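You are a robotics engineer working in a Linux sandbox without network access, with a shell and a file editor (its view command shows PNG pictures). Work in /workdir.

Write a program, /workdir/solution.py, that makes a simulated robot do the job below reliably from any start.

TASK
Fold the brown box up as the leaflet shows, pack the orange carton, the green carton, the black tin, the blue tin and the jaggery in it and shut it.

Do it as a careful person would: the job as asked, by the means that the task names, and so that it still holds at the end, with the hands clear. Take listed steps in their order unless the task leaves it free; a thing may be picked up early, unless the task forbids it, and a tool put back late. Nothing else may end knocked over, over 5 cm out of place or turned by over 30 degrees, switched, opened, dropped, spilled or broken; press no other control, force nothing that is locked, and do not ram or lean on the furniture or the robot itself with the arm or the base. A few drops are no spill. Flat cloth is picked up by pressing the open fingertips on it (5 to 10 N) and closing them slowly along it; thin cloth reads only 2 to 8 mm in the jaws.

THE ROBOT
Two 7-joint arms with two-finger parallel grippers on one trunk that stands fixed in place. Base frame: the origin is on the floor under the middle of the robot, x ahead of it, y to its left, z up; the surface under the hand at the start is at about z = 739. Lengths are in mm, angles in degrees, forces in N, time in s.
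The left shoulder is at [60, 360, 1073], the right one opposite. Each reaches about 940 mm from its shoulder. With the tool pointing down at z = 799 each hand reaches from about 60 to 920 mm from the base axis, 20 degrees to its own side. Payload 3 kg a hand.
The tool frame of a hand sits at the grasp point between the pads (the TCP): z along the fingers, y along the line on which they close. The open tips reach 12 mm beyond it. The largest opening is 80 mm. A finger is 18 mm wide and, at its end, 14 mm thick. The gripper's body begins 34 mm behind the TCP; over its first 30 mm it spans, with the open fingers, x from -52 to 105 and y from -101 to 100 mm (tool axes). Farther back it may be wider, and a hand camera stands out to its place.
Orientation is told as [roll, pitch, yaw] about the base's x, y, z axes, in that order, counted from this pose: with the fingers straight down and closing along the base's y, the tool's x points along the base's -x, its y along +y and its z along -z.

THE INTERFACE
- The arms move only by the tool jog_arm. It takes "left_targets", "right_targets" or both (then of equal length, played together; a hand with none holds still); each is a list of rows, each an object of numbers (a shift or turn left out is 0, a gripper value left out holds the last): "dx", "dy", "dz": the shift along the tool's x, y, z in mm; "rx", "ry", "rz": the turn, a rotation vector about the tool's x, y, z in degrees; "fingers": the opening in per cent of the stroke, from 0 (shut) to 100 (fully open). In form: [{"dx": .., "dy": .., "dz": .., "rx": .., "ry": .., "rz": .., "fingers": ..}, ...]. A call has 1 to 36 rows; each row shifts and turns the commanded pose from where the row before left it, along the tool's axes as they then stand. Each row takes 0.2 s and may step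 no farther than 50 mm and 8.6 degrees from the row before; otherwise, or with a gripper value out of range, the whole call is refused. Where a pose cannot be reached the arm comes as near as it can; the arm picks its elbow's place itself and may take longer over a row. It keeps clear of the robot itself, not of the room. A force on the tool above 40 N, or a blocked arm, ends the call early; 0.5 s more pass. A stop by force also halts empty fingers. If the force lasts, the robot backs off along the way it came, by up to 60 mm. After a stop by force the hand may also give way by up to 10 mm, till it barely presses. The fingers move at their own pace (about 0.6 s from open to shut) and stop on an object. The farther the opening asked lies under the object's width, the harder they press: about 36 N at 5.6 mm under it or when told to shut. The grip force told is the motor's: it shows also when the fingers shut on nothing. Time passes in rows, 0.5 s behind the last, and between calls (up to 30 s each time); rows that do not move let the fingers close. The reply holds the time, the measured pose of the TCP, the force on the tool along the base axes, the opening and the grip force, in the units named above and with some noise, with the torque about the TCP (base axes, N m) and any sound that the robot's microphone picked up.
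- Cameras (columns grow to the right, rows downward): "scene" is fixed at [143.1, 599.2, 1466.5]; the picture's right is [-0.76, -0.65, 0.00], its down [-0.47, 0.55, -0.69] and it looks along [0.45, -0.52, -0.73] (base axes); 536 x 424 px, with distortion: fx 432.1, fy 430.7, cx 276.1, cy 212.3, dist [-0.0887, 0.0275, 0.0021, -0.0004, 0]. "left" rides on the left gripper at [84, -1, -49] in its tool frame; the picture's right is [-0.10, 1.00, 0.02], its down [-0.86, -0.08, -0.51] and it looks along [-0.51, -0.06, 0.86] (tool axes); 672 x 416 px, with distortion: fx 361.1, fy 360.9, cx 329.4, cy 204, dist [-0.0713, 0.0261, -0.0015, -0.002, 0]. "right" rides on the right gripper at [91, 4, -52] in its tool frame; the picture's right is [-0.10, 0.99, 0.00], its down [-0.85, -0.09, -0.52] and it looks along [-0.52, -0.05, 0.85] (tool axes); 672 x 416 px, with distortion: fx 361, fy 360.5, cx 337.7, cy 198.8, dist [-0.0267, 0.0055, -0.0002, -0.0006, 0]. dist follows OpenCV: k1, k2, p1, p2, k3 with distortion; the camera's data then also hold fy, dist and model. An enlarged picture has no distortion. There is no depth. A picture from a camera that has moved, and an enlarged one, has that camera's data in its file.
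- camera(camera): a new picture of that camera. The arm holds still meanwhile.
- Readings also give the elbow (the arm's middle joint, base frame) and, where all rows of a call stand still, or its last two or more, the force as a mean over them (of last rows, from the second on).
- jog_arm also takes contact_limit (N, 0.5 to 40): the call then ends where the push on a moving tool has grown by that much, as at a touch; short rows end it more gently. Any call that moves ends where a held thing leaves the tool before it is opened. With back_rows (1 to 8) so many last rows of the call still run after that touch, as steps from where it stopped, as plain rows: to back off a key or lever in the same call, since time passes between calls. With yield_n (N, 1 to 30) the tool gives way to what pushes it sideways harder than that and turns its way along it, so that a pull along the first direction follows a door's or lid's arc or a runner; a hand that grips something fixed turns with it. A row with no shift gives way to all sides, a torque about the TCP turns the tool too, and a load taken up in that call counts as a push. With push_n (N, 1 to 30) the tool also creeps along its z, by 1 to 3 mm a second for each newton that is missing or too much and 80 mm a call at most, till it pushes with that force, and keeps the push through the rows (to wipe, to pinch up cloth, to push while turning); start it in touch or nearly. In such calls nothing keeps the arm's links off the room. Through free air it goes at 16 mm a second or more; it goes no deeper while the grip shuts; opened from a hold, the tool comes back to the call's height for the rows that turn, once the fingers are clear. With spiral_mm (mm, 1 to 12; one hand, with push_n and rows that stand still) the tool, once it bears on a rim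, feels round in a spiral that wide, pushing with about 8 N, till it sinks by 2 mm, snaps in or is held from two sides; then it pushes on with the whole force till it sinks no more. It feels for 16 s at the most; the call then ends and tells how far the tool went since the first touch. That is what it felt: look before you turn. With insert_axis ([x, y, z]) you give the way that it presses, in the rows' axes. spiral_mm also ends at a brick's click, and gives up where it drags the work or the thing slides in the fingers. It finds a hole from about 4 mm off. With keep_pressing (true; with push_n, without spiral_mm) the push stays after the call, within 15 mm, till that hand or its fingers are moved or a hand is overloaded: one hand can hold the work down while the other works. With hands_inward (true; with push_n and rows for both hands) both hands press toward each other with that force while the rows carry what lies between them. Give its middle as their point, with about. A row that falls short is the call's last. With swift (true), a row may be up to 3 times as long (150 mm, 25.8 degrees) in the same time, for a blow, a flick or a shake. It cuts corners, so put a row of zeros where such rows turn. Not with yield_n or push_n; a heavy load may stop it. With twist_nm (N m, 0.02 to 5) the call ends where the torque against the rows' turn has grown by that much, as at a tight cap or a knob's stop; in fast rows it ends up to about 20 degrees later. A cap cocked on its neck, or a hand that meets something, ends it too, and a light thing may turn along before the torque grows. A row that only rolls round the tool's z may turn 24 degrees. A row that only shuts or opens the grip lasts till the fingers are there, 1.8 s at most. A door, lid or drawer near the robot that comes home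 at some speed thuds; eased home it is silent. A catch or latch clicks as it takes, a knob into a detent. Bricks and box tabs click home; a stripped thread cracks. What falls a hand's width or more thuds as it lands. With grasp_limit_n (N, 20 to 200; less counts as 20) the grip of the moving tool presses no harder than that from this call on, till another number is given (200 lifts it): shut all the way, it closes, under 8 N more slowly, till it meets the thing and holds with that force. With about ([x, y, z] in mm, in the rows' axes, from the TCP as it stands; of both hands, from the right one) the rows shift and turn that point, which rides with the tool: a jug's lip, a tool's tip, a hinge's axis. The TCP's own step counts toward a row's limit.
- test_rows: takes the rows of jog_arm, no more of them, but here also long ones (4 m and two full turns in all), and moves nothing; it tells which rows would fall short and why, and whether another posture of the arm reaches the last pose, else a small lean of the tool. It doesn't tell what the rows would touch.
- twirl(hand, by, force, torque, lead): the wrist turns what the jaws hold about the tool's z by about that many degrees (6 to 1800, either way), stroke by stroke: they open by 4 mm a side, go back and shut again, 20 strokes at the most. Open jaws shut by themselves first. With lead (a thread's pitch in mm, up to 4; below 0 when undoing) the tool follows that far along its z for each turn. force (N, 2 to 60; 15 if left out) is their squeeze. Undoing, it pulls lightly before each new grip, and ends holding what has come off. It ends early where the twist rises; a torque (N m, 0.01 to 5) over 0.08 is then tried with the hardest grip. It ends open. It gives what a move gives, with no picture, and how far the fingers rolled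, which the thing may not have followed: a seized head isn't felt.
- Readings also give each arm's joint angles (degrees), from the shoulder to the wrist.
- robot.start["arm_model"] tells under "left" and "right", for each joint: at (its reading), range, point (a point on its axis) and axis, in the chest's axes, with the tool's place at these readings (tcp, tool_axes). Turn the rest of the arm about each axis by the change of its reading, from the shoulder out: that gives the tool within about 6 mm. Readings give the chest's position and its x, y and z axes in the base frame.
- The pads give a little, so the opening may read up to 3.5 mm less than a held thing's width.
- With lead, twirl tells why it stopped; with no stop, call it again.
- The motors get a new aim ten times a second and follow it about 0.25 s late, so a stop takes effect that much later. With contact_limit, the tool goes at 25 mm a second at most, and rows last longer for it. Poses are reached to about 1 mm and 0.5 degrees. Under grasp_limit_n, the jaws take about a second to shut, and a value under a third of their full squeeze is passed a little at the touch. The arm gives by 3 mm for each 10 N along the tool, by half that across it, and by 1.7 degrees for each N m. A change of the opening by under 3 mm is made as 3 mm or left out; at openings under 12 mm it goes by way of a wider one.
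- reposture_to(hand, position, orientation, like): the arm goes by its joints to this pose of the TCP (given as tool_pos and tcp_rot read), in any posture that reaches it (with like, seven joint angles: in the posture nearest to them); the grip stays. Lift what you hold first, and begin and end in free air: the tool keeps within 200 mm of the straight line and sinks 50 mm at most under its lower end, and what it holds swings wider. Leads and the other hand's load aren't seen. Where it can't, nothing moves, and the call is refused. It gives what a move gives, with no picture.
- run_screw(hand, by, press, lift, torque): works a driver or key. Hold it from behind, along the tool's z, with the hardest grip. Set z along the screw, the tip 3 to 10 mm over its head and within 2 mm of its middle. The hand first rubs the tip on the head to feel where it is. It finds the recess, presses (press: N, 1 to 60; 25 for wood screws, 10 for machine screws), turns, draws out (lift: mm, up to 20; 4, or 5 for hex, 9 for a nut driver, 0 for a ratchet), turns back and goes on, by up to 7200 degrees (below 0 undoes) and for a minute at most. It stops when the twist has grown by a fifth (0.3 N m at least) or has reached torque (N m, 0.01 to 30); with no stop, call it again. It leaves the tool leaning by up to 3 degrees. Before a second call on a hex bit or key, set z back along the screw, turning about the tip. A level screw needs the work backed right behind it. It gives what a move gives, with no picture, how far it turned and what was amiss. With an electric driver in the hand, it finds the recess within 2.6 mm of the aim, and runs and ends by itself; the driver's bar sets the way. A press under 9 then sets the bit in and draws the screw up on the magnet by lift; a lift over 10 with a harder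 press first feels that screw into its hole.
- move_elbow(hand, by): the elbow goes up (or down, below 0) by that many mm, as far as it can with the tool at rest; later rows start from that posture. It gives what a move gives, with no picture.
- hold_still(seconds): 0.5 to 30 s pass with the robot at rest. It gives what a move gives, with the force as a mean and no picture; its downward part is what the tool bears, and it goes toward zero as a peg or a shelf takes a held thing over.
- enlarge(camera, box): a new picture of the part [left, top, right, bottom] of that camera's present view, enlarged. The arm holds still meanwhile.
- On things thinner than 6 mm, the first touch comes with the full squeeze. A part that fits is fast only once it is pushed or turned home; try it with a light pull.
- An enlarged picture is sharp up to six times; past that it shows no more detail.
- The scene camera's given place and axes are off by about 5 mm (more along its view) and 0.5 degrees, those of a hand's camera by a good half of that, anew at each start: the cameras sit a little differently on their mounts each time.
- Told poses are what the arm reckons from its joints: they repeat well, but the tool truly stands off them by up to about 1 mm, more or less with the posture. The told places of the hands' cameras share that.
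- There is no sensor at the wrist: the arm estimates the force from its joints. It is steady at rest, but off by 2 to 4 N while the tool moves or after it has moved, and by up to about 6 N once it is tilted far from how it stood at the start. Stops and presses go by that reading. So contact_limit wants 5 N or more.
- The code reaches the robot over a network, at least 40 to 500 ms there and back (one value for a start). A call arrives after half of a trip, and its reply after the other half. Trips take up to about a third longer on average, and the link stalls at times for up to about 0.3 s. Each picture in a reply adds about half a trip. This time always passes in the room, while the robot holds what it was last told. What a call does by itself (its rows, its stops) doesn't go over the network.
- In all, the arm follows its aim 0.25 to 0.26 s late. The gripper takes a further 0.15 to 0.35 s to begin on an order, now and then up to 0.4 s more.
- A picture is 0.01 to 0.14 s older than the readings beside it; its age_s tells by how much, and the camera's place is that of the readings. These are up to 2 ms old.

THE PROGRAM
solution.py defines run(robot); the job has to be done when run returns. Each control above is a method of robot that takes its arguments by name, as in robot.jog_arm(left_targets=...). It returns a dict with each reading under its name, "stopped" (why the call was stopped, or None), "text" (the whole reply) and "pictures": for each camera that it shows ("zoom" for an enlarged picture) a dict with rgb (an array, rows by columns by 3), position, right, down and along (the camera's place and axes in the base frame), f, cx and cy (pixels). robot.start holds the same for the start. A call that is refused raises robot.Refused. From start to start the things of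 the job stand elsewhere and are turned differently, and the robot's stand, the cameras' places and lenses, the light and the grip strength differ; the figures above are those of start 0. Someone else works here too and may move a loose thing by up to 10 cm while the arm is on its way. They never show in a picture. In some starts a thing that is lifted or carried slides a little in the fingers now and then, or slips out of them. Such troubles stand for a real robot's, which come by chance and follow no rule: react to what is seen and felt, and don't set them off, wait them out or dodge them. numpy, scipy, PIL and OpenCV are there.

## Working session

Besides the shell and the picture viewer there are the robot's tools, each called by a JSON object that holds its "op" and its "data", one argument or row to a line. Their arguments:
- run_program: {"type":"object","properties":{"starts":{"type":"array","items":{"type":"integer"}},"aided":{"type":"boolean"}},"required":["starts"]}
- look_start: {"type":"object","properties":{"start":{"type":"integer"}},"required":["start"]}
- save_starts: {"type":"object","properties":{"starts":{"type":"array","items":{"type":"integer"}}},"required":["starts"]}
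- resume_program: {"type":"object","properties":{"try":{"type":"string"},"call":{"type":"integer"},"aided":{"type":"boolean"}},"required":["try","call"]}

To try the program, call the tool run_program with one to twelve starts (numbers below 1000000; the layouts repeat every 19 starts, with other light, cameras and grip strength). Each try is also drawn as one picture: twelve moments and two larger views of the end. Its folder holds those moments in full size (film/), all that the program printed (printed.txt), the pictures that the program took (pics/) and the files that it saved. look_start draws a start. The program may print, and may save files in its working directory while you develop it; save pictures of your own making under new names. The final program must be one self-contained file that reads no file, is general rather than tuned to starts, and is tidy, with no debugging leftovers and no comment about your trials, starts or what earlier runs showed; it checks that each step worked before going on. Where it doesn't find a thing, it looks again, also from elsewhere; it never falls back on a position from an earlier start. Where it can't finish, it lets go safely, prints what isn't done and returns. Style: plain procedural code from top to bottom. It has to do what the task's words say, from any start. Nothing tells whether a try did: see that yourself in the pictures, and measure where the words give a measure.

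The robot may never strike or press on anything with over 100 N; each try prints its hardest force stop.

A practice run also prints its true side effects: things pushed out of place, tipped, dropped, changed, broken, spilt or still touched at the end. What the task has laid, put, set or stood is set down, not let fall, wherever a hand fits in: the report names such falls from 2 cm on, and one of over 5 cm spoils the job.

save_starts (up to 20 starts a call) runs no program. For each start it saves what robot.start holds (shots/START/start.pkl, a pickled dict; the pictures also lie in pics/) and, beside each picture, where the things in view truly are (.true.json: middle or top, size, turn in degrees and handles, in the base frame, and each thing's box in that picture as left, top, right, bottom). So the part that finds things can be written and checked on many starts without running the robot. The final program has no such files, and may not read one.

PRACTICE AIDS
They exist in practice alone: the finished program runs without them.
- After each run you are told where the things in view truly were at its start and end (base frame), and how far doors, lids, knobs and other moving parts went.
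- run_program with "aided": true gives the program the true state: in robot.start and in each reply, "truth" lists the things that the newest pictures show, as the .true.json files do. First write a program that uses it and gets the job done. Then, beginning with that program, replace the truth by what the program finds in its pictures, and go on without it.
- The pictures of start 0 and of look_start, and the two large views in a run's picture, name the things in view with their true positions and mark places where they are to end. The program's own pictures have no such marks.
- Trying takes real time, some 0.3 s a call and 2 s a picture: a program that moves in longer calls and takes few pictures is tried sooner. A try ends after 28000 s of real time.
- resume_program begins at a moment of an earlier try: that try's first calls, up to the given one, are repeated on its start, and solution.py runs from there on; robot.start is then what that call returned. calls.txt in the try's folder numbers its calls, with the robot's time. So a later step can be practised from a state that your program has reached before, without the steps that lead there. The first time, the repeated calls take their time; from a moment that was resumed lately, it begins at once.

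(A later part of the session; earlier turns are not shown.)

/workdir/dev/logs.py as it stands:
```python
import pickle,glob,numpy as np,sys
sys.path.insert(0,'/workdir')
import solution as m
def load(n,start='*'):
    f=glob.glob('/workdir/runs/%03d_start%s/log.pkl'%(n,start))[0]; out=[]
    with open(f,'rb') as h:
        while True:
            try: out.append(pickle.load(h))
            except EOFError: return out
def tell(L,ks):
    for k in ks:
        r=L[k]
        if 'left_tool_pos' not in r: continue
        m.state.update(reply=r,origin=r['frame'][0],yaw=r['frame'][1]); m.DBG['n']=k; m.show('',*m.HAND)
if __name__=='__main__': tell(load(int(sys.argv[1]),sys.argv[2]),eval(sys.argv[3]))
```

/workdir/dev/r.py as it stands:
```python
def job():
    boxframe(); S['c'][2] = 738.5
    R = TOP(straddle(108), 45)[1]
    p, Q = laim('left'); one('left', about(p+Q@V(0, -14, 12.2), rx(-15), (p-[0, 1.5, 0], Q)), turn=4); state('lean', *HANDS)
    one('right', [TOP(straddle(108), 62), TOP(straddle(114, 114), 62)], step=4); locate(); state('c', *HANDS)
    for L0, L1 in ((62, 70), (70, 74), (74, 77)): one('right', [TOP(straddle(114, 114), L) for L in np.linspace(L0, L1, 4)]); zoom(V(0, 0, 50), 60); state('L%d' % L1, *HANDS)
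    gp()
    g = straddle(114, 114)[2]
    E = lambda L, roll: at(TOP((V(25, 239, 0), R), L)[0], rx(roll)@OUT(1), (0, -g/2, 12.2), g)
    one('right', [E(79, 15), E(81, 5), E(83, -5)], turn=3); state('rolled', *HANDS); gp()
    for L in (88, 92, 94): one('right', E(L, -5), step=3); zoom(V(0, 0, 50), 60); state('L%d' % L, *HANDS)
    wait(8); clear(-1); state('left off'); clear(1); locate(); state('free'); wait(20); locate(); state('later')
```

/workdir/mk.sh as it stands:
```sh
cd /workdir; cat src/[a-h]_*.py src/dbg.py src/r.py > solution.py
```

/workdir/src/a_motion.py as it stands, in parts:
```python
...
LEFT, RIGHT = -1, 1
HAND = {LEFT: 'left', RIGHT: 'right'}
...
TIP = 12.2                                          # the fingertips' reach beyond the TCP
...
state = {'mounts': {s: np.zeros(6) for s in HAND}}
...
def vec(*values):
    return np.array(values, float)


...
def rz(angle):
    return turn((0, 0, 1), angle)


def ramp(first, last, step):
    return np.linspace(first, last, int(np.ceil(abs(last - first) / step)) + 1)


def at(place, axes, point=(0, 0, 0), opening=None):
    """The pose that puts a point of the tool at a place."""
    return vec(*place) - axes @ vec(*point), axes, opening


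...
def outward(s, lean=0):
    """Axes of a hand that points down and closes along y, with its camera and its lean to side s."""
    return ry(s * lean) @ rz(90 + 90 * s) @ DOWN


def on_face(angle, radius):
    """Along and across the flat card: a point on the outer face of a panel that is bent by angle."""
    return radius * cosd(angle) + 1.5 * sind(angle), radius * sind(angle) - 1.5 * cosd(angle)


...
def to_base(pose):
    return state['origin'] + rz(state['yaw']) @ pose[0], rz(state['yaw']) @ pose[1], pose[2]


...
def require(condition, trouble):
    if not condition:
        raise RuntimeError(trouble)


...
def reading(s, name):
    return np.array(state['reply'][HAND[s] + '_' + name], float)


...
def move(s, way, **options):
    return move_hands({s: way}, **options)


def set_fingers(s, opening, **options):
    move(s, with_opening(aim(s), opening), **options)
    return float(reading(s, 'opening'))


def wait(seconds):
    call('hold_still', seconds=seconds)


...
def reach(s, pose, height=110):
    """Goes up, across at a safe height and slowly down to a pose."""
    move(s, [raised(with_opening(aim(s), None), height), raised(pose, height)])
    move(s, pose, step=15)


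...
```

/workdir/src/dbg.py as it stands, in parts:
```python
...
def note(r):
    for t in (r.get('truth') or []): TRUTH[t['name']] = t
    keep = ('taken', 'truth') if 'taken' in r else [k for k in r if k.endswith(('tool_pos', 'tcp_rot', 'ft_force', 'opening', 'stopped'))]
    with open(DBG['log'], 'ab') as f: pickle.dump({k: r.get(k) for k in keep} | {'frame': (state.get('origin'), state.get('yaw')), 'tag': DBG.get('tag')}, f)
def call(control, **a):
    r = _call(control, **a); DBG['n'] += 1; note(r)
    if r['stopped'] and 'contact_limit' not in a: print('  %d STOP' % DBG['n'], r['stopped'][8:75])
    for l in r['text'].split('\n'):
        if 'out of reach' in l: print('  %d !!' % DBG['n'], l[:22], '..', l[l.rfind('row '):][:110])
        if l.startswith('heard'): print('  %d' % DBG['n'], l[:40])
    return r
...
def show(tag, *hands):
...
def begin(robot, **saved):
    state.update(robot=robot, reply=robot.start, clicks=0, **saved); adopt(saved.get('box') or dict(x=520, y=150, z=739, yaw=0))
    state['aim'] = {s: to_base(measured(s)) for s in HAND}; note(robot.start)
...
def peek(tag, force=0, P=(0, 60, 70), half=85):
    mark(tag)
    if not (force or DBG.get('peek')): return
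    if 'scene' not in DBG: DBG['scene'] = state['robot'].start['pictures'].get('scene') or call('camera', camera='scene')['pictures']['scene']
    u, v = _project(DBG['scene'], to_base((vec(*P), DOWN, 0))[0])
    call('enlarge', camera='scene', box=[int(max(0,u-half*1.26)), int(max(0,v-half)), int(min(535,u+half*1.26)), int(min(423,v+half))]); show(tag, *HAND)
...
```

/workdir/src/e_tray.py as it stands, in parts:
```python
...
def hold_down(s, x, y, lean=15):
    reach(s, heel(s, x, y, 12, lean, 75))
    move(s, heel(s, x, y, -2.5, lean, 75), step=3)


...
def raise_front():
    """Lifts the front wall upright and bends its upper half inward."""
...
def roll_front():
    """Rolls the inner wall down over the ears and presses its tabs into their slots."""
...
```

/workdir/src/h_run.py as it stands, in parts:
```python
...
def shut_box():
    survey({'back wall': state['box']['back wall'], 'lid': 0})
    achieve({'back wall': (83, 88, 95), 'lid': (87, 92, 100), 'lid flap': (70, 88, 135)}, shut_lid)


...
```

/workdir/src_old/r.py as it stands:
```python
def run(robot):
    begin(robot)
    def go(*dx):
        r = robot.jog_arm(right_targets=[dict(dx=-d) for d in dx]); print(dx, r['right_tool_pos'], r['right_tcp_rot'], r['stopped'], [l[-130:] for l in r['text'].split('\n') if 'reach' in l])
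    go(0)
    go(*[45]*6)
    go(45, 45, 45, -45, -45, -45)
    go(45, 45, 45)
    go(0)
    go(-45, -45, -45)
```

View /workdir/runs/069_start0/film.png

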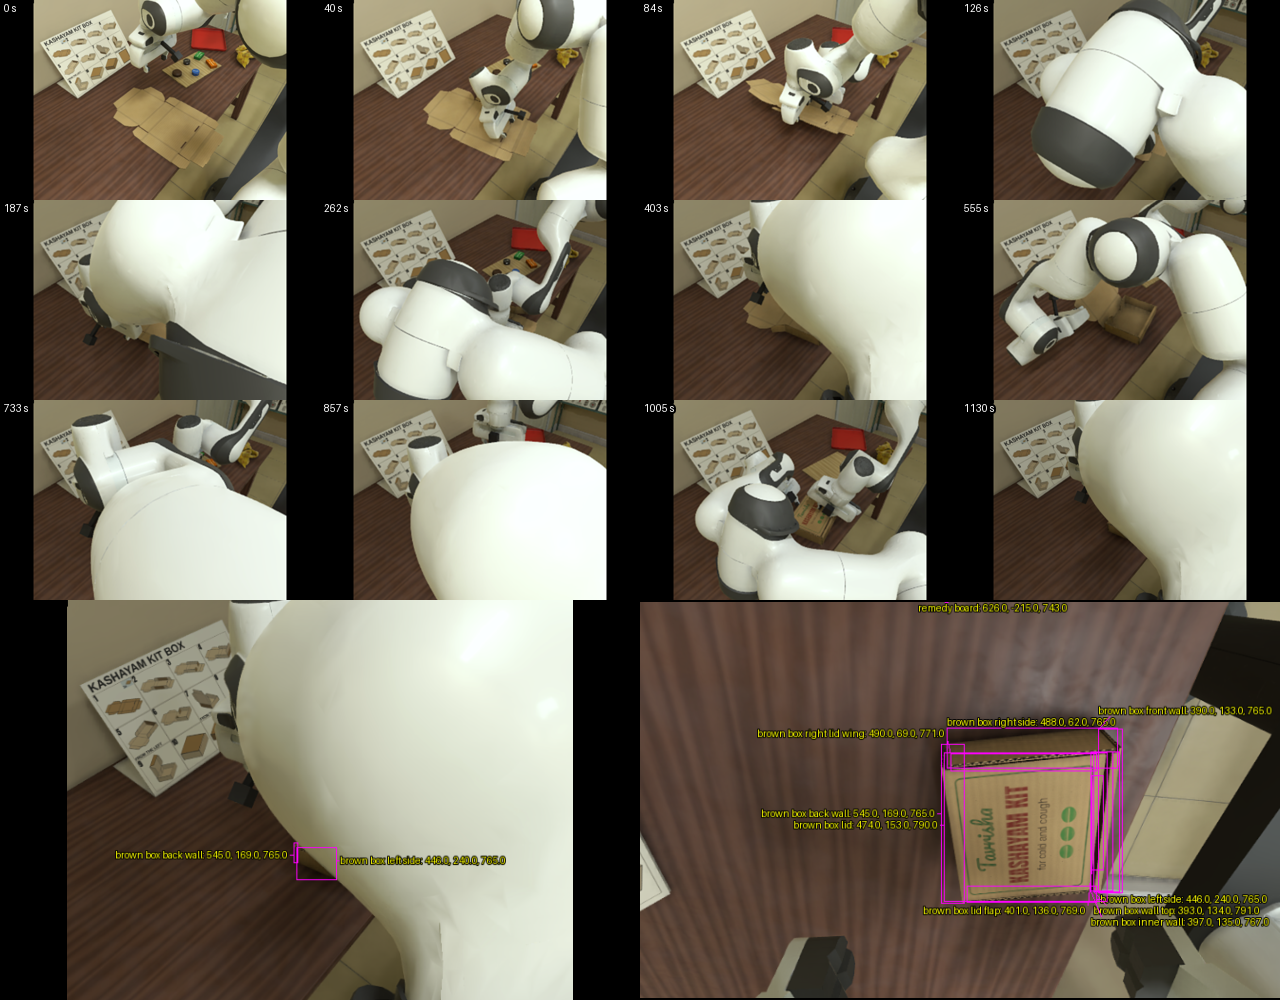

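```bash
cd /workdir && python dev/logs.py 69 9 "range(174,199)"; echo; python dev/logs.py 69 0 "range(172,186)"; sed -n 180,200p runs/069_start9/calls.txt | cut -c1-200
```

```text
174 : l(-40.1,89.8,110.2)F(-1,0,0)g75.1 r(141.2,50.4,280.4)F(0,0,0)g79.9
175 : l(-40.0,89.1,26.2)F(1,1,-1)g75.1 r(140.9,50.6,280.1)F(0,-1,0)g79.9
176 : l(-40.3,89.5,17.4)F(1,-2,18)g74.7 r(140.9,50.3,280.3)F(0,-1,0)g79.9
177 : l(-40.3,89.5,17.4)F(2,-2,17)g74.7 r(53.1,-185.1,110.2)F(-0,0,-1)g49.9
178 : l(-40.3,89.5,17.4)F(1,-3,18)g74.7 r(53.0,-185.2,25.4)F(1,-0,0)g49.9
179 : l(-40.3,89.8,17.4)F(1,-2,18)g74.7 r(53.4,-18.3,69.5)F(-0,1,7)g49.7
180 : l(-40.3,89.8,17.4)F(1,-2,18)g74.7 r(53.4,-18.3,69.0)F(0,1,6)g49.7
181 : l(-40.3,89.8,17.4)F(1,-2,18)g74.7 r(53.5,-102.2,128.6)F(1,2,0)g49.9
182 : l(-40.3,89.8,17.4)F(1,-2,17)g74.7 r(52.1,-175.6,124.9)F(-0,1,-1)g49.9
183 : l(-40.3,89.8,17.4)F(1,-2,18)g74.7 r(51.6,-176.0,73.7)F(-1,1,-1)g49.9
184 : l(-40.3,89.9,17.4)F(1,-2,18)g74.7 r(51.0,-60.4,47.9)F(-1,-0,6)g43.9
185 : l(-40.5,89.3,129.4)F(1,-1,-1)g75.1 r(51.0,-59.9,47.3)F(-0,1,5)g44.1
186 : l(-206.2,146.5,169.8)F(0,0,-0)g79.9 r(51.0,-59.7,47.1)F(-0,1,4)g44.3
187 : l(-206.7,147.1,169.7)F(0,1,-0)g79.9 r(51.1,-59.7,47.1)F(1,1,5)g43.9
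188 : l(-140.7,49.8,279.7)F(0,1,-0)g79.9 r(51.2,-59.7,46.9)F(1,2,4)g44.3
189 : l(-140.2,49.7,279.8)F(-0,0,-0)g79.9 r(50.8,-74.5,23.0)F(1,2,4)g22.7
190 : l(-140.2,49.7,279.8)F(-0,0,-0)g79.9 r(51.0,-75.3,23.0)F(1,-0,5)g20.9
191 : l(-140.1,49.3,280.0)F(-0,0,-0)g79.9 r(51.0,-75.0,23.0)F(6,-4,25)g20.2
192 : l(-140.2,49.6,279.8)F(0,-1,0)g79.9 r(51.1,-74.7,23.3)F(1,-1,1)g16.6
193 : l(-140.1,49.5,279.9)F(0,-1,0)g79.9 r(50.3,-74.3,21.2)F(3,-0,19)g16.9
194 : l(-140.2,49.7,279.8)F(-0,-1,0)g79.9 r(50.7,-75.5,37.1)F(-0,1,-2)g30.6
195 : l(-140.3,50.1,279.7)F(0,-0,-0)g79.9 r(51.4,-75.3,129.3)F(0,-0,-2)g30.6
196 : l(-140.5,49.9,279.8)F(0,0,-0)g79.9 r(252.7,7.1,170.7)F(-0,1,0)g79.6
197 : l(-140.4,49.8,279.8)F(0,-0,-0)g79.9 r(253.1,7.0,170.3)F(0,-0,-1)g79.6
198 : l(-140.5,49.8,279.7)F(1,-2,0)g79.9 r(139.3,49.1,280.0)F(1,0,0)g79.6

172 : l(-40.2,90.7,17.0)F(-2,-2,16)g75.1 r(53.2,-102.5,128.8)F(0,-1,-0)g50.0
173 : l(-40.2,90.7,17.0)F(-3,-1,16)g75.1 r(51.0,-175.7,124.8)F(-0,-0,1)g50.0
174 : l(-40.2,90.7,17.0)F(-3,-2,17)g75.1 r(50.6,-175.8,73.4)F(0,-2,2)g50.0
175 : l(-40.1,90.7,17.0)F(-3,-2,16)g75.1 r(51.0,-60.5,47.6)F(-0,-2,5)g43.3
176 : l(-40.6,90.0,129.2)F(1,-1,-0)g75.1 r(51.0,-60.1,47.2)F(-1,-1,5)g43.7
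177 : l(-223.1,97.0,169.6)F(0,-0,-0)g79.9 r(50.9,-59.9,46.8)F(-0,-2,5)g43.7
178 : l(-224.0,97.2,170.0)F(-0,-1,0)g79.9 r(50.9,-59.9,46.8)F(-1,-1,4)g43.7
179 : l(-140.0,50.1,280.1)F(0,-1,0)g79.9 r(50.8,-60.0,46.7)F(-2,-1,3)g43.7
180 : l(-140.1,50.1,280.1)F(1,-2,-0)g79.9 r(50.9,-73.8,24.8)F(2,0,9)g16.3
181 : l(-140.2,50.0,280.1)F(1,-2,-0)g79.9 r(51.1,-75.3,24.4)F(-1,-2,8)g9.2
182 : l(-140.0,49.7,280.3)F(1,-2,-0)g79.9 r(51.0,-75.4,22.7)F(4,-6,24)g9.2
183 : l(-140.1,50.1,280.1)F(1,-1,0)g79.9 r(51.3,-75.2,22.6)F(-0,-1,-0)g16.3
184 : l(-140.1,50.1,280.1)F(1,-1,0)g79.9 r(51.0,-76.4,36.6)F(-1,-1,-0)g30.3
185 : l(-140.1,50.3,280.0)F(1,-1,-0)g79.9 r(51.7,-76.4,129.6)F(1,-1,0)g30.3
180 409.4 s jog_arm
181 413.1 s hold_still
182 415.8 s jog_arm
183 417.1 s jog_arm
184 418.6 s jog_arm
185 426.1 s jog_arm
186 427.8 s jog_arm
187 429.6 s jog_arm
188 430.7 s reposture_to
189 432.6 s jog_arm
190 436.5 s jog_arm
191 438.0 s jog_arm
192 439.6 s jog_arm
193 441.2 s jog_arm
194 442.1 s jog_arm
195 444.2 s jog_arm
196 445.7 s jog_arm
197 447.5 s jog_arm
198 448.6 s reposture_to
199 450.7 s jog_arm
200 451.5 s jog_arm
```

```bash
cd /workdir && cat > dev/res.py <<'EOF'
"""python dev/res.py run start call  (body on stdin) -> src/r.py that resumes with the saved state"""
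import sys,pickle,numpy as np,os,textwrap
run,st,n=map(int,sys.argv[1:4]); S=None
with open('/workdir/runs/%03d_start%d/state.pkl'%(run,st),'rb') as f:
    while True:
        try: k,s=pickle.load(f)
        except EOFError: break
        if k<=n or S is None: S=s
r=lambda a: 'vec(%s)'%','.join('%.3f'%x for x in a)
open('/workdir/src/r.py','w').write('def run(robot):\n    begin(robot, box=%r, mounts={-1:%s,1:%s}, card=%s)\n    try:\n%s\n    except RuntimeError as e: print("FAILED", str(e)[:90]); peek("stop", 1)\n'%({k:round(float(v),2) for k,v in S['box'].items()},r(S['mounts'][-1]),r(S['mounts'][1]),r(S['card']),textwrap.indent(sys.stdin.read(),' '*8)))
os.system('sh /workdir/mk.sh')
EOF
cat >> src/dbg.py <<'EOF'
def see(tag, cam='left'): call('camera', camera=cam); show(tag, *HAND)
EOF
python dev/res.py 69 9 188 <<'EOF'
def inner_finger(y, z, opening): return at((51, y, z), outward(RIGHT), (0, -opening / 2, TIP), opening)
def roll(angle):
    y, z = on_face(angle, np.interp(angle, (0, 66), (32, 46)))
    return inner_finger(y - 72.5, 51.3 - z, y + 9)
def astride(z, opening): return at((51, -75.7, z), outward(RIGHT), (0, 0, TIP), opening)
def S(t): call('camera', camera='left'); show(t + ' f%.0f' % reading(RIGHT, 'finger_force'), RIGHT)
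state['aim'][RIGHT] = to_base(roll(30)); S('30')
move(RIGHT, [roll(angle) for angle in ramp(30, 66, 4)]); S('66')
for gap in (22, 16, 10): move(RIGHT, inner_finger(gap - 80.5, 9.5, gap), step=2); S('gap%d' % gap)
wait(1); S('wait')
set_fingers(RIGHT, 0); S('shut')
set_fingers(RIGHT, 0, grasp_limit_n=20); S('20')
move(RIGHT, astride(1, 0), step=2); S('press')
set_fingers(RIGHT, 16, grasp_limit_n=200); S('open')
move(RIGHT, [astride(15, 16), astride(25, 30)], step=4); S('up')
EOF
```

```text
(no output)
```

{"op": "resume_program", "data": {
  "try": "069_start9",
  "call": 189,
  "aided": true
}}

```text
start 9: the program ran to its end; ended at 454 s after 22 calls; force stops 0; side effects: none; picture: runs/070_start9/film.png
truly, at the start (base frame, mm): brown box middle [524.0, 251.0, 750.0], turned 5.0 degrees; orange carton middle [645.0, -177.0, 766.0], turned 151.0 degrees; brown box inside top [524.0, 253.0, 752.0], turned 5.0 degrees; green carton middle [691.0, -114.0, 766.0], turned -116.0 degrees; black tin middle [635.0, -76.0, 767.0], turned 71.0 degrees; blue tin middle [574.0, -144.0, 767.0], turned -73.0 degrees; jaggery middle [549.0, -18.0, 767.0], turned -88.0 degrees; brown box right side middle [641.0, 261.0, 750.0], turned to 0.0 degrees (shut 90.0, open 0.0); brown box right front ear middle [649.0, 156.0, 750.0], turned to -0.0 degrees (shut 90.0, open 0.0); brown box front wall middle [533.0, 147.0, 750.0], turned to -0.0 degrees (shut 90.0, open 0.0); brown box wall top middle [535.0, 119.0, 750.0], turned to -0.0 degrees (shut 90.0, open 0.0); remedy leaflet middle [868.0, 293.0, 881.0], turned -76.0 degrees; brown box right back ear middle [632.0, 364.0, 750.0], turned to 0.0 degrees (shut 90.0, open 0.0); brown box inner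 wall middle [537.0, 91.0, 750.0], turned to -0.0 degrees (shut 90.0, open 0.0); remedy board middle [619.0, -98.0, 753.0], turned -130.0 degrees; brown box back wall middle [516.0, 355.0, 750.0], turned to -0.0 degrees (shut 90.0, open 0.0)
truly, at the end (base frame, mm): brown box middle [439.0, 187.0, 750.0], turned -73.0 degrees; orange carton middle [645.0, -177.0, 766.0], turned 151.0 degrees; brown box inside top [440.0, 187.0, 752.0], turned -73.0 degrees; green carton middle [691.0, -114.0, 766.0], turned -116.0 degrees; black tin middle [635.0, -76.0, 767.0], turned 71.0 degrees; blue tin middle [574.0, -144.0, 767.0], turned -73.0 degrees; jaggery middle [549.0, -18.0, 767.0], turned -88.0 degrees; brown box right front ear middle [384.0, 105.0, 775.0], turned to 89.6 degrees (shut 90.0, open 0.0); brown box inner wall middle [370.0, 165.0, 778.0], turned to 108.0 degrees (shut 90.0, open 0.0); brown box front wall middle [363.0, 163.0, 775.0], turned to 89.7 degrees (shut 90.0, open 0.0); brown box wall top middle [366.0, 164.0, 801.0], turned to 70.0 degrees (shut 90.0, open 0.0); brown box right side middle [465.0, 99.0, 775.0], turned to 90.2 degrees (shut 90.0, open 0.0); brown box left side middle [412.0, 274.0, 775.0], turned to 90.4 degrees (shut 90.0, open 0.0); brown box right back ear middle [565.0, 115.0, 775.0], turned to -30.7 degrees (shut 90.0, open 0.0); brown box back wall middle [538.0, 217.0, 750.0], turned to -0.0 degrees (shut 90.0, open 0.0); brown box left back ear middle [501.0, 319.0, 775.0], turned to -36.1 degrees (shut 90.0, open 0.0)
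truly, parts that move: brown box right side turns from 90 (shut) to 0 (open) degrees: 0 at the start, 0 to 154.5 on the way, 90.2 at the end; brown box right front ear turns from 90 (shut) to 0 (open) degrees: -0 at the start, -58 to 153.9 on the way, 89.6 at the end; brown box front wall turns from 90 (shut) to 0 (open) degrees: -0 at the start, -0 to 90.6 on the way, 89.7 at the end; brown box wall top turns from 90 (shut) to 0 (open) degrees: -0 at the start, -0 to 98.3 on the way, 70 at the end; brown box right back ear turns from 90 (shut) to 0 (open) degrees: 0 at the start, -57.9 to 0.2 on the way, -30.7 at the end; brown box inner wall turns from 90 (shut) to 0 (open) degrees: -0 at the start, -0 to 108.2 on the way, 108 at the end; brown box back wall turns from 90 (shut) to 0 (open) degrees: -0 at the start, -0.1 to 13.8 on the way, -0 at the end; brown box left back ear turns from 90 (shut) to 0 (open) degrees: 0 at the start, -65.5 to 0.2 on the way, -36.1 at the end
1 30 f0: r(51.3,-59.8,47.0)F(1,2,4)g44.3 box(-0,-0,2)y0t0 RFE=90 IW=19 WT=98 FW=90 RS=90 LFE=90 LS=90 RBE=-31
  2 STOP in row 10 (right hand): the held thing left the tool; the commanded
4 66 f2: r(50.3,-67.0,23.4)F(2,0,2)g28.4 box(-0,-1,2)y0t0 IW=57
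6 gap22 f13: r(51.0,-70.1,23.2)F(2,0,6)g25.0 box(0,-2,2)y0t0 IW=63 WT=96 FW=89
8 gap16 f18: r(50.4,-72.5,23.1)F(2,2,4)g23.2 box(0,-3,2)y0t0 IW=70 WT=92
10 gap10 f19: r(50.4,-75.0,23.5)F(1,2,4)g21.2 box(-1,-5,2)y0t0 IW=79 WT=85
12 wait f18: r(50.3,-75.1,23.5)F(2,2,4)g21.1 IW=82 WT=83
14 shut f18: r(50.4,-75.8,23.5)F(2,0,4)g19.1 IW=88 WT=79 FW=90
16 20 f18: r(50.4,-75.9,23.5)F(2,-0,4)g18.7
18 press f16: r(50.3,-75.8,23.3)F(9,-5,24)g18.5 IW=90 WT=77
20 open f0: r(49.3,-75.7,23.6)F(0,0,1)g16.2 box(-1,-1,2)y0t0 IW=108 WT=70
22 up f0: r(51.0,-76.0,36.6)F(1,1,-2)g30.2 box(-1,0,2)y0t0
```

```bash
cd /workdir && sed -i "s/'opening', 'stopped'))/'opening', 'stopped', 'finger_force', 'clock', 'angles'))/" src/dbg.py && python dev/res.py 69 9 188 <<'EOF'
def inner_finger(y, z, opening): return at((51, y, z), outward(RIGHT), (0, -opening / 2, TIP), opening)
def roll(angle):
    y, z = on_face(angle, np.interp(angle, (0, 30, 50, 62, 90), (32, 38.4, 46, 44, 38.5)))
    return inner_finger(y - 72.5, 51.3 - z, y + 9)
def astride(z, opening): return at((51, -75.7, z), outward(RIGHT), (0, 0, TIP), opening)
def S(t): call('camera', camera='left'); show(t + ' f%.0f' % reading(RIGHT, 'finger_force'), RIGHT)
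state['aim'][RIGHT] = to_base(roll(30))
move(RIGHT, [roll(angle) for angle in ramp(30, 90, 4)]); S('90')
set_fingers(RIGHT, 0); S('shut')
set_fingers(RIGHT, 14); S('14')
move(RIGHT, astride(2, 14), step=2); S('press')
move(RIGHT, [astride(15, 16), astride(25, 30)], step=4); S('up')
set_fingers(LEFT, 0); wait(1); print(reading(LEFT, 'finger_force'))
EOF
```

```text
(no output)
```

{"op": "resume_program", "data": {
  "try": "069_start9",
  "call": 189,
  "aided": true
}}

```text
start 9: the program ran to its end; ended at 448 s after 12 calls; force stops 0; side effects: remedy box front is still touched; remedy box inner is still touched; picture: runs/071_start9/film.png
truly, at the start (base frame, mm): brown box middle [524.0, 251.0, 750.0], turned 5.0 degrees; orange carton middle [645.0, -177.0, 766.0], turned 151.0 degrees; brown box inside top [524.0, 253.0, 752.0], turned 5.0 degrees; green carton middle [691.0, -114.0, 766.0], turned -116.0 degrees; black tin middle [635.0, -76.0, 767.0], turned 71.0 degrees; blue tin middle [574.0, -144.0, 767.0], turned -73.0 degrees; jaggery middle [549.0, -18.0, 767.0], turned -88.0 degrees; brown box right side middle [641.0, 261.0, 750.0], turned to 0.0 degrees (shut 90.0, open 0.0); brown box right front ear middle [649.0, 156.0, 750.0], turned to -0.0 degrees (shut 90.0, open 0.0); brown box front wall middle [533.0, 147.0, 750.0], turned to -0.0 degrees (shut 90.0, open 0.0); brown box wall top middle [535.0, 119.0, 750.0], turned to -0.0 degrees (shut 90.0, open 0.0); remedy leaflet middle [868.0, 293.0, 881.0], turned -76.0 degrees; brown box right back ear middle [632.0, 364.0, 750.0], turned to 0.0 degrees (shut 90.0, open 0.0); brown box inner wall middle [537.0, 91.0, 750.0], turned to -0.0 degrees (shut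 90.0, open 0.0); remedy board middle [619.0, -98.0, 753.0], turned -130.0 degrees; brown box back wall middle [516.0, 355.0, 750.0], turned to -0.0 degrees (shut 90.0, open 0.0)
truly, at the end (base frame, mm): brown box middle [429.0, 182.0, 753.0], turned -73.0 degrees; orange carton middle [645.0, -177.0, 766.0], turned 151.0 degrees; brown box inside top [431.0, 183.0, 755.0], turned -73.0 degrees; green carton middle [691.0, -114.0, 766.0], turned -116.0 degrees; black tin middle [635.0, -76.0, 767.0], turned 71.0 degrees; blue tin middle [574.0, -144.0, 767.0], turned -73.0 degrees; jaggery middle [549.0, -18.0, 767.0], turned -88.0 degrees; brown box right front ear middle [375.0, 101.0, 781.0], turned to 89.5 degrees (shut 90.0, open 0.0); brown box inner wall middle [372.0, 165.0, 786.0], turned to 66.0 degrees (shut 90.0, open 0.0); brown box front wall middle [353.0, 159.0, 781.0], turned to 87.6 degrees (shut 90.0, open 0.0); brown box wall top middle [357.0, 160.0, 807.0], turned to 83.3 degrees (shut 90.0, open 0.0); brown box right side middle [456.0, 95.0, 779.0], turned to 90.2 degrees (shut 90.0, open 0.0); brown box left side middle [404.0, 270.0, 779.0], turned to 90.4 degrees (shut 90.0, open 0.0); brown box right back ear middle [556.0, 110.0, 775.0], turned to -30.7 degrees (shut 90.0, open 0.0); brown box back wall middle [529.0, 212.0, 750.0], turned to 1.4 degrees (shut 90.0, open 0.0); brown box left back ear middle [493.0, 314.0, 775.0], turned to -36.1 degrees (shut 90.0, open 0.0)
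truly, parts that move: brown box right side turns from 90 (shut) to 0 (open) degrees: 0 at the start, 0 to 90.2 on the way, 90.2 at the end; brown box right front ear turns from 90 (shut) to 0 (open) degrees: -0 at the start, -0 to 90 on the way, 89.5 at the end; brown box front wall turns from 90 (shut) to 0 (open) degrees: -0 at the start, -0 to 90.5 on the way, 87.6 at the end; brown box wall top turns from 90 (shut) to 0 (open) degrees: -0 at the start, -0 to 98.2 on the way, 83.3 at the end; brown box right back ear turns from 90 (shut) to 0 (open) degrees: 0 at the start, -30.7 to 0 on the way, -30.7 at the end; brown box inner wall turns from 90 (shut) to 0 (open) degrees: -0 at the start, -0 to 71.8 on the way, 66 at the end; brown box back wall turns from 90 (shut) to 0 (open) degrees: -0 at the start, -0 to 1.4 on the way, 1.4 at the end; brown box left side turns from 90 (shut) to 0 (open) degrees: 90.4 at the start, 90.4 to 90.4 on the way, 90.4 at the end
2 90 f19: r(51.2,-75.7,26.5)F(1,2,2)g23.2 box(1,-7,2)y0t0 RFE=90 IW=64 WT=95 FW=89 RS=90 LS=90 RBE=-31 LBE=-36
4 shut f18: r(51.1,-75.8,26.5)F(1,2,3)g23.0 IW=65
6 14 f19: r(51.1,-75.8,26.5)F(1,1,3)g22.9 IW=66 WT=94
8 press f22: r(51.0,-75.5,26.1)F(7,-6,29)g22.3 IW=72 WT=89 FW=90
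10 up f1: r(51.0,-75.9,37.2)F(1,1,-2)g30.6 box(1,-11,6)y0t2 IW=66 WT=83 FW=88 BW=1
17.6
```

```bash
cd /workdir && python dev/res.py 69 9 184 <<'EOF'
def inner_finger(y, z, opening): return at((51, y, z), outward(RIGHT), (0, -opening / 2, TIP), opening)
def roll(angle):
    y, z = on_face(angle, np.interp(angle, (0, 66), (32, 46)))
    return inner_finger(y - 72.5, 51.3 - z, y + 9)
def astride(z, opening): return at((51, -75.7, z), outward(RIGHT), (0, 0, TIP), opening)
def S(t): call('camera', camera='left'); show(t + ' f%.0f' % reading(RIGHT, 'finger_force'), RIGHT)
state['aim'][RIGHT] = to_base(roll(30))
move(RIGHT, [roll(angle) for angle in ramp(30, 66, 4)]); S('66')
for y in (-60, -66, -70, -73): move(RIGHT, inner_finger(y, 10.5, y + 87), step=2); S('y%d' % y)
set_fingers(RIGHT, 0); S('shut')
move(RIGHT, astride(10, 13)); S('13')
move(RIGHT, astride(2, 13), step=2); S('press')
move(RIGHT, [astride(15, 16), astride(25, 30)], step=4); S('up')
EOF
```

```text
(no output)
```

{"op": "resume_program", "data": {
  "try": "069_start9",
  "call": 185,
  "aided": true
}}

```text
start 9: the program ran to its end; ended at 444 s after 18 calls; force stops 0; side effects: remedy box is still touched; remedy box back is still touched; remedy box lid is still touched; picture: runs/072_start9/film.png
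truly, at the start (base frame, mm): brown box middle [524.0, 251.0, 750.0], turned 5.0 degrees; orange carton middle [645.0, -177.0, 766.0], turned 151.0 degrees; brown box inside top [524.0, 253.0, 752.0], turned 5.0 degrees; green carton middle [691.0, -114.0, 766.0], turned -116.0 degrees; black tin middle [635.0, -76.0, 767.0], turned 71.0 degrees; blue tin middle [574.0, -144.0, 767.0], turned -73.0 degrees; jaggery middle [549.0, -18.0, 767.0], turned -88.0 degrees; brown box right side middle [641.0, 261.0, 750.0], turned to 0.0 degrees (shut 90.0, open 0.0); brown box right front ear middle [649.0, 156.0, 750.0], turned to -0.0 degrees (shut 90.0, open 0.0); brown box front wall middle [533.0, 147.0, 750.0], turned to -0.0 degrees (shut 90.0, open 0.0); brown box wall top middle [535.0, 119.0, 750.0], turned to -0.0 degrees (shut 90.0, open 0.0); remedy leaflet middle [868.0, 293.0, 881.0], turned -76.0 degrees; brown box right back ear middle [632.0, 364.0, 750.0], turned to 0.0 degrees (shut 90.0, open 0.0); brown box inner wall middle [537.0, 91.0, 750.0], turned to -0.0 degrees (shut 90.0, open 0.0); remedy board middle [619.0, -98.0, 753.0], turned -130.0 degrees; brown box back wall middle [516.0, 355.0, 750.0], turned to -0.0 degrees (shut 90.0, open 0.0)
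truly, at the end (base frame, mm): brown box middle [437.0, 186.0, 750.0], turned -74.0 degrees; orange carton middle [645.0, -177.0, 766.0], turned 151.0 degrees; brown box inside top [439.0, 186.0, 752.0], turned -74.0 degrees; green carton middle [691.0, -114.0, 766.0], turned -116.0 degrees; black tin middle [635.0, -76.0, 767.0], turned 71.0 degrees; brown box right front ear middle [381.0, 105.0, 775.0], turned to 89.6 degrees (shut 90.0, open 0.0); brown box back wall middle [537.0, 215.0, 750.0], turned to -0.0 degrees (shut 90.0, open 0.0); brown box inner wall middle [368.0, 166.0, 778.0], turned to 108.7 degrees (shut 90.0, open 0.0); brown box front wall middle [361.0, 164.0, 775.0], turned to 89.8 degrees (shut 90.0, open 0.0); brown box wall top middle [364.0, 165.0, 801.0], turned to 69.6 degrees (shut 90.0, open 0.0); brown box left back ear middle [502.0, 317.0, 775.0], turned to -36.1 degrees (shut 90.0, open 0.0); brown box right side middle [462.0, 98.0, 775.0], turned to 90.2 degrees (shut 90.0, open 0.0); brown box left side middle [412.0, 274.0, 775.0], turned to 90.4 degrees (shut 90.0, open 0.0); brown box lid middle [632.0, 242.0, 750.0], turned to 0.0 degrees (shut 90.0, open 0.0); brown box left lid wing middle [606.0, 345.0, 750.0], turned to 0.1 degrees (shut 90.0, open 0.0); brown box lid flap middle [723.0, 268.0, 750.0], turned to 0.1 degrees (shut 90.0, open 0.0)
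truly, parts that move: brown box right side turns from 90 (shut) to 0 (open) degrees: 0 at the start, 0 to 154.5 on the way, 90.2 at the end; brown box right front ear turns from 90 (shut) to 0 (open) degrees: -0 at the start, -58 to 153.9 on the way, 89.6 at the end; brown box front wall turns from 90 (shut) to 0 (open) degrees: -0 at the start, -0 to 90.6 on the way, 89.8 at the end; brown box wall top turns from 90 (shut) to 0 (open) degrees: -0 at the start, -0 to 98.3 on the way, 69.6 at the end; brown box right back ear turns from 90 (shut) to 0 (open) degrees: 0 at the start, -57.9 to 0.2 on the way, -30.7 at the end; brown box inner wall turns from 90 (shut) to 0 (open) degrees: -0 at the start, -0 to 108.8 on the way, 108.7 at the end; brown box back wall turns from 90 (shut) to 0 (open) degrees: -0 at the start, -0.1 to 13.8 on the way, -0 at the end; brown box left back ear turns from 90 (shut) to 0 (open) degrees: 0 at the start, -65.5 to 0.2 on the way, -36.1 at the end
2 66 f1: r(51.0,-65.9,22.8)F(-0,1,2)g29.3 box(0,1,2)y0t0 RFE=90 IW=58 WT=98 FW=90 LBE=-36 RS=90 LS=90 LFE=91
4 y-60 f5: r(51.5,-70.4,23.1)F(-3,9,-1)g28.6 box(-0,-0,2)y0t0 IW=62 WT=97 FW=89 LFE=90
6 y-66 f11: r(51.1,-71.8,23.8)F(-2,12,0)g24.5 box(-1,-2,2)y-1t0 IW=63 WT=96
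8 y-70 f11: r(50.8,-74.7,24.6)F(-2,10,1)g20.5 box(-1,-3,2)y-1t0 IW=80 WT=85
10 y-73 f8: r(50.6,-76.6,25.2)F(-3,10,2)g16.6 IW=95 WT=76
12 shut f22: r(50.8,-79.2,25.2)F(-1,2,5)g10.1 IW=109 WT=70 FW=90
14 13 f1: r(51.1,-76.9,22.3)F(-1,-2,-1)g13.1 box(-1,-2,2)y-1t0
16 press f2: r(50.6,-76.3,21.7)F(4,-6,18)g13.9
18 up f0: r(50.7,-76.4,36.9)F(1,0,-0)g29.9
```

```bash
cd /workdir && tail -8 runs/072_start9/calls.txt; python dev/res.py 69 9 184 <<'EOF'
def astride(z, opening): return at((51, -75.7, z), outward(RIGHT), (0, 0, TIP), opening)
def S(t): call('camera', camera='left'); show(t + ' f%.0f' % reading(RIGHT, 'finger_force'), RIGHT); print(reading(RIGHT,'torque')@rz(state['yaw']))
state['aim'][RIGHT] = to_base(astride(2, 13))
for z in (0, -2, -4): move(RIGHT, astride(z, 13), step=1); S('z%d' % z)
set_fingers(RIGHT, 0); S('shut')
set_fingers(RIGHT, 16); S('open')
move(RIGHT, [astride(15, 16), astride(25, 30), astride(100,30)], step=4); S('up')
EOF
```

```text
196 437.4 s jog_arm
197 437.6 s camera
198 439.1 s jog_arm
199 439.3 s camera
200 440.8 s jog_arm
201 441.0 s camera
202 443.2 s jog_arm
203 443.3 s camera
```

{"op": "resume_program", "data": {
  "try": "072_start9",
  "call": 200,
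  "aided": true
}}

```text
start 9: the program ran to its end; ended at 455 s after 12 calls; force stops 0; side effects: remedy box is still touched; remedy box back is still touched; remedy box lid is still touched; picture: runs/073_start9/film.png
truly, at the start (base frame, mm): brown box middle [524.0, 251.0, 750.0], turned 5.0 degrees; orange carton middle [645.0, -177.0, 766.0], turned 151.0 degrees; brown box inside top [524.0, 253.0, 752.0], turned 5.0 degrees; green carton middle [691.0, -114.0, 766.0], turned -116.0 degrees; black tin middle [635.0, -76.0, 767.0], turned 71.0 degrees; blue tin middle [574.0, -144.0, 767.0], turned -73.0 degrees; jaggery middle [549.0, -18.0, 767.0], turned -88.0 degrees; brown box right side middle [641.0, 261.0, 750.0], turned to 0.0 degrees (shut 90.0, open 0.0); brown box right front ear middle [649.0, 156.0, 750.0], turned to -0.0 degrees (shut 90.0, open 0.0); brown box front wall middle [533.0, 147.0, 750.0], turned to -0.0 degrees (shut 90.0, open 0.0); brown box wall top middle [535.0, 119.0, 750.0], turned to -0.0 degrees (shut 90.0, open 0.0); remedy leaflet middle [868.0, 293.0, 881.0], turned -76.0 degrees; brown box right back ear middle [632.0, 364.0, 750.0], turned to 0.0 degrees (shut 90.0, open 0.0); brown box inner wall middle [537.0, 91.0, 750.0], turned to -0.0 degrees (shut 90.0, open 0.0); remedy board middle [619.0, -98.0, 753.0], turned -130.0 degrees; brown box back wall middle [516.0, 355.0, 750.0], turned to -0.0 degrees (shut 90.0, open 0.0)
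truly, at the end (base frame, mm): brown box middle [438.0, 186.0, 750.0], turned -74.0 degrees; orange carton middle [645.0, -177.0, 766.0], turned 151.0 degrees; brown box inside top [440.0, 187.0, 752.0], turned -74.0 degrees; green carton middle [691.0, -114.0, 766.0], turned -116.0 degrees; black tin middle [635.0, -76.0, 767.0], turned 71.0 degrees; brown box back wall middle [538.0, 216.0, 750.0], turned to -0.0 degrees (shut 90.0, open 0.0); brown box left back ear middle [502.0, 317.0, 775.0], turned to -36.1 degrees (shut 90.0, open 0.0); brown box wall top middle [365.0, 165.0, 801.0], turned to 85.5 degrees (shut 90.0, open 0.0); brown box right front ear middle [383.0, 105.0, 775.0], turned to 89.6 degrees (shut 90.0, open 0.0); brown box inner wall middle [369.0, 166.0, 776.0], turned to 93.7 degrees (shut 90.0, open 0.0); brown box front wall middle [362.0, 164.0, 775.0], turned to 89.4 degrees (shut 90.0, open 0.0); brown box left side middle [412.0, 274.0, 775.0], turned to 90.4 degrees (shut 90.0, open 0.0); brown box right side middle [464.0, 98.0, 775.0], turned to 90.2 degrees (shut 90.0, open 0.0); brown box lid middle [633.0, 244.0, 750.0], turned to 0.0 degrees (shut 90.0, open 0.0); brown box left lid wing middle [606.0, 346.0, 750.0], turned to 0.1 degrees (shut 90.0, open 0.0); brown box right back ear middle [564.0, 113.0, 775.0], turned to -30.7 degrees (shut 90.0, open 0.0)
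truly, parts that move: brown box right side turns from 90 (shut) to 0 (open) degrees: 0 at the start, 0 to 90.2 on the way, 90.2 at the end; brown box right front ear turns from 90 (shut) to 0 (open) degrees: -0 at the start, -0 to 91.1 on the way, 89.6 at the end; brown box front wall turns from 90 (shut) to 0 (open) degrees: -0 at the start, -0 to 90.6 on the way, 89.4 at the end; brown box wall top turns from 90 (shut) to 0 (open) degrees: -0 at the start, -0 to 98.3 on the way, 85.5 at the end; brown box right back ear turns from 90 (shut) to 0 (open) degrees: 0 at the start, -30.7 to 0 on the way, -30.7 at the end; brown box inner wall turns from 90 (shut) to 0 (open) degrees: -0 at the start, -0 to 108.8 on the way, 93.7 at the end; brown box back wall turns from 90 (shut) to 0 (open) degrees: -0 at the start, -0 to -0 on the way, -0 at the end; brown box left back ear turns from 90 (shut) to 0 (open) degrees: -36.1 at the start, -36.1 to -36.1 on the way, -36.1 at the end
2 z0 f2: r(50.5,-76.2,21.7)F(5,-7,21)g13.9 box(-1,-2,2)y-1t0 RFE=90 FW=90 IW=109 WT=70 LBE=-36 RS=90 LS=90 RW=1
[-0.   0.  -0.1]
4 z-2 f2: r(50.5,-76.1,21.7)F(7,-8,26)g14.0
[ 0.   0.1 -0.1]
6 z-4 f2: r(50.4,-76.0,21.7)F(7,-8,30)g14.0
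[ 0.   0.1 -0.1]
8 shut f22: r(50.2,-77.4,21.6)F(8,-11,34)g11.0 IW=108
[-0.6  0.2 -0.2]
10 open f0: r(50.9,-77.0,22.1)F(0,0,1)g16.2 box(-0,-1,2)y-1t0 IW=104 WT=75
[-0.1 -0.  -0. ]
  11 heard: click, click
12 up f0: r(51.5,-76.0,111.0)F(0,-0,-1)g30.2 FW=89 IW=94 WT=86
[ 0.  -0.1 -0.1]
```

```bash
cd /workdir && python - <<'EOF'
p='/workdir/src/e_tray.py'; t=open(p).read()
i=t.index("    def astride(z, opening):")
t=t[:i]+'''    def astride(z, opening):
        return at((51, -81, z), outward(RIGHT), (0, 0, TIP), opening)

    state['clicks'] = 0
    reach(RIGHT, inner_finger(-150, 62, 50), 125)
    move(RIGHT, [inner_finger(y, z, 50) for y, z in ((-110, 64), (-80, 66), (-60, 64), (-42, 54))]
         + [roll(angle) for angle in ramp(0, 66, 4)], step=5)
    # Squeezed from both sides the wall cannot ride up on its tabs, so the inner finger alone draws it over the floor.
    move(RIGHT, [inner_finger(y, 10.5, y + 87) for y in ramp(-56, -75, 1)])
    for _ in range(4):
        set_fingers(RIGHT, 0, grasp_limit_n=20)
        move(RIGHT, astride(1, 0), step=1.5)
        set_fingers(RIGHT, 16, grasp_limit_n=200)
        move(RIGHT, astride(12, 16), step=1.5)
        if state['clicks'] >= 2:
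            break
    move(RIGHT, astride(50, 60), step=4)
    require(state['clicks'] >= 2, 'the tabs did not click home')


def fold_front():
    hold_down(LEFT, 45, 90, 18)
    if state['box'].get('wall top', 0) + state['box'].get('inner wall', 0) < 35:
        raise_front()
    roll_front()


'''
open(p,'w').write(t)
p='/workdir/src/h_run.py'; t=open(p).read()
t=t.replace("'lid': (87, 92, 100), 'lid flap': (70, 88, 135)}","'lid': (88, 92, 100), 'lid flap': (20, 88, 140)}")
open(p,'w').write(t)
EOF
: > src/r.py; sh mk.sh
```

```text
(no output)
```

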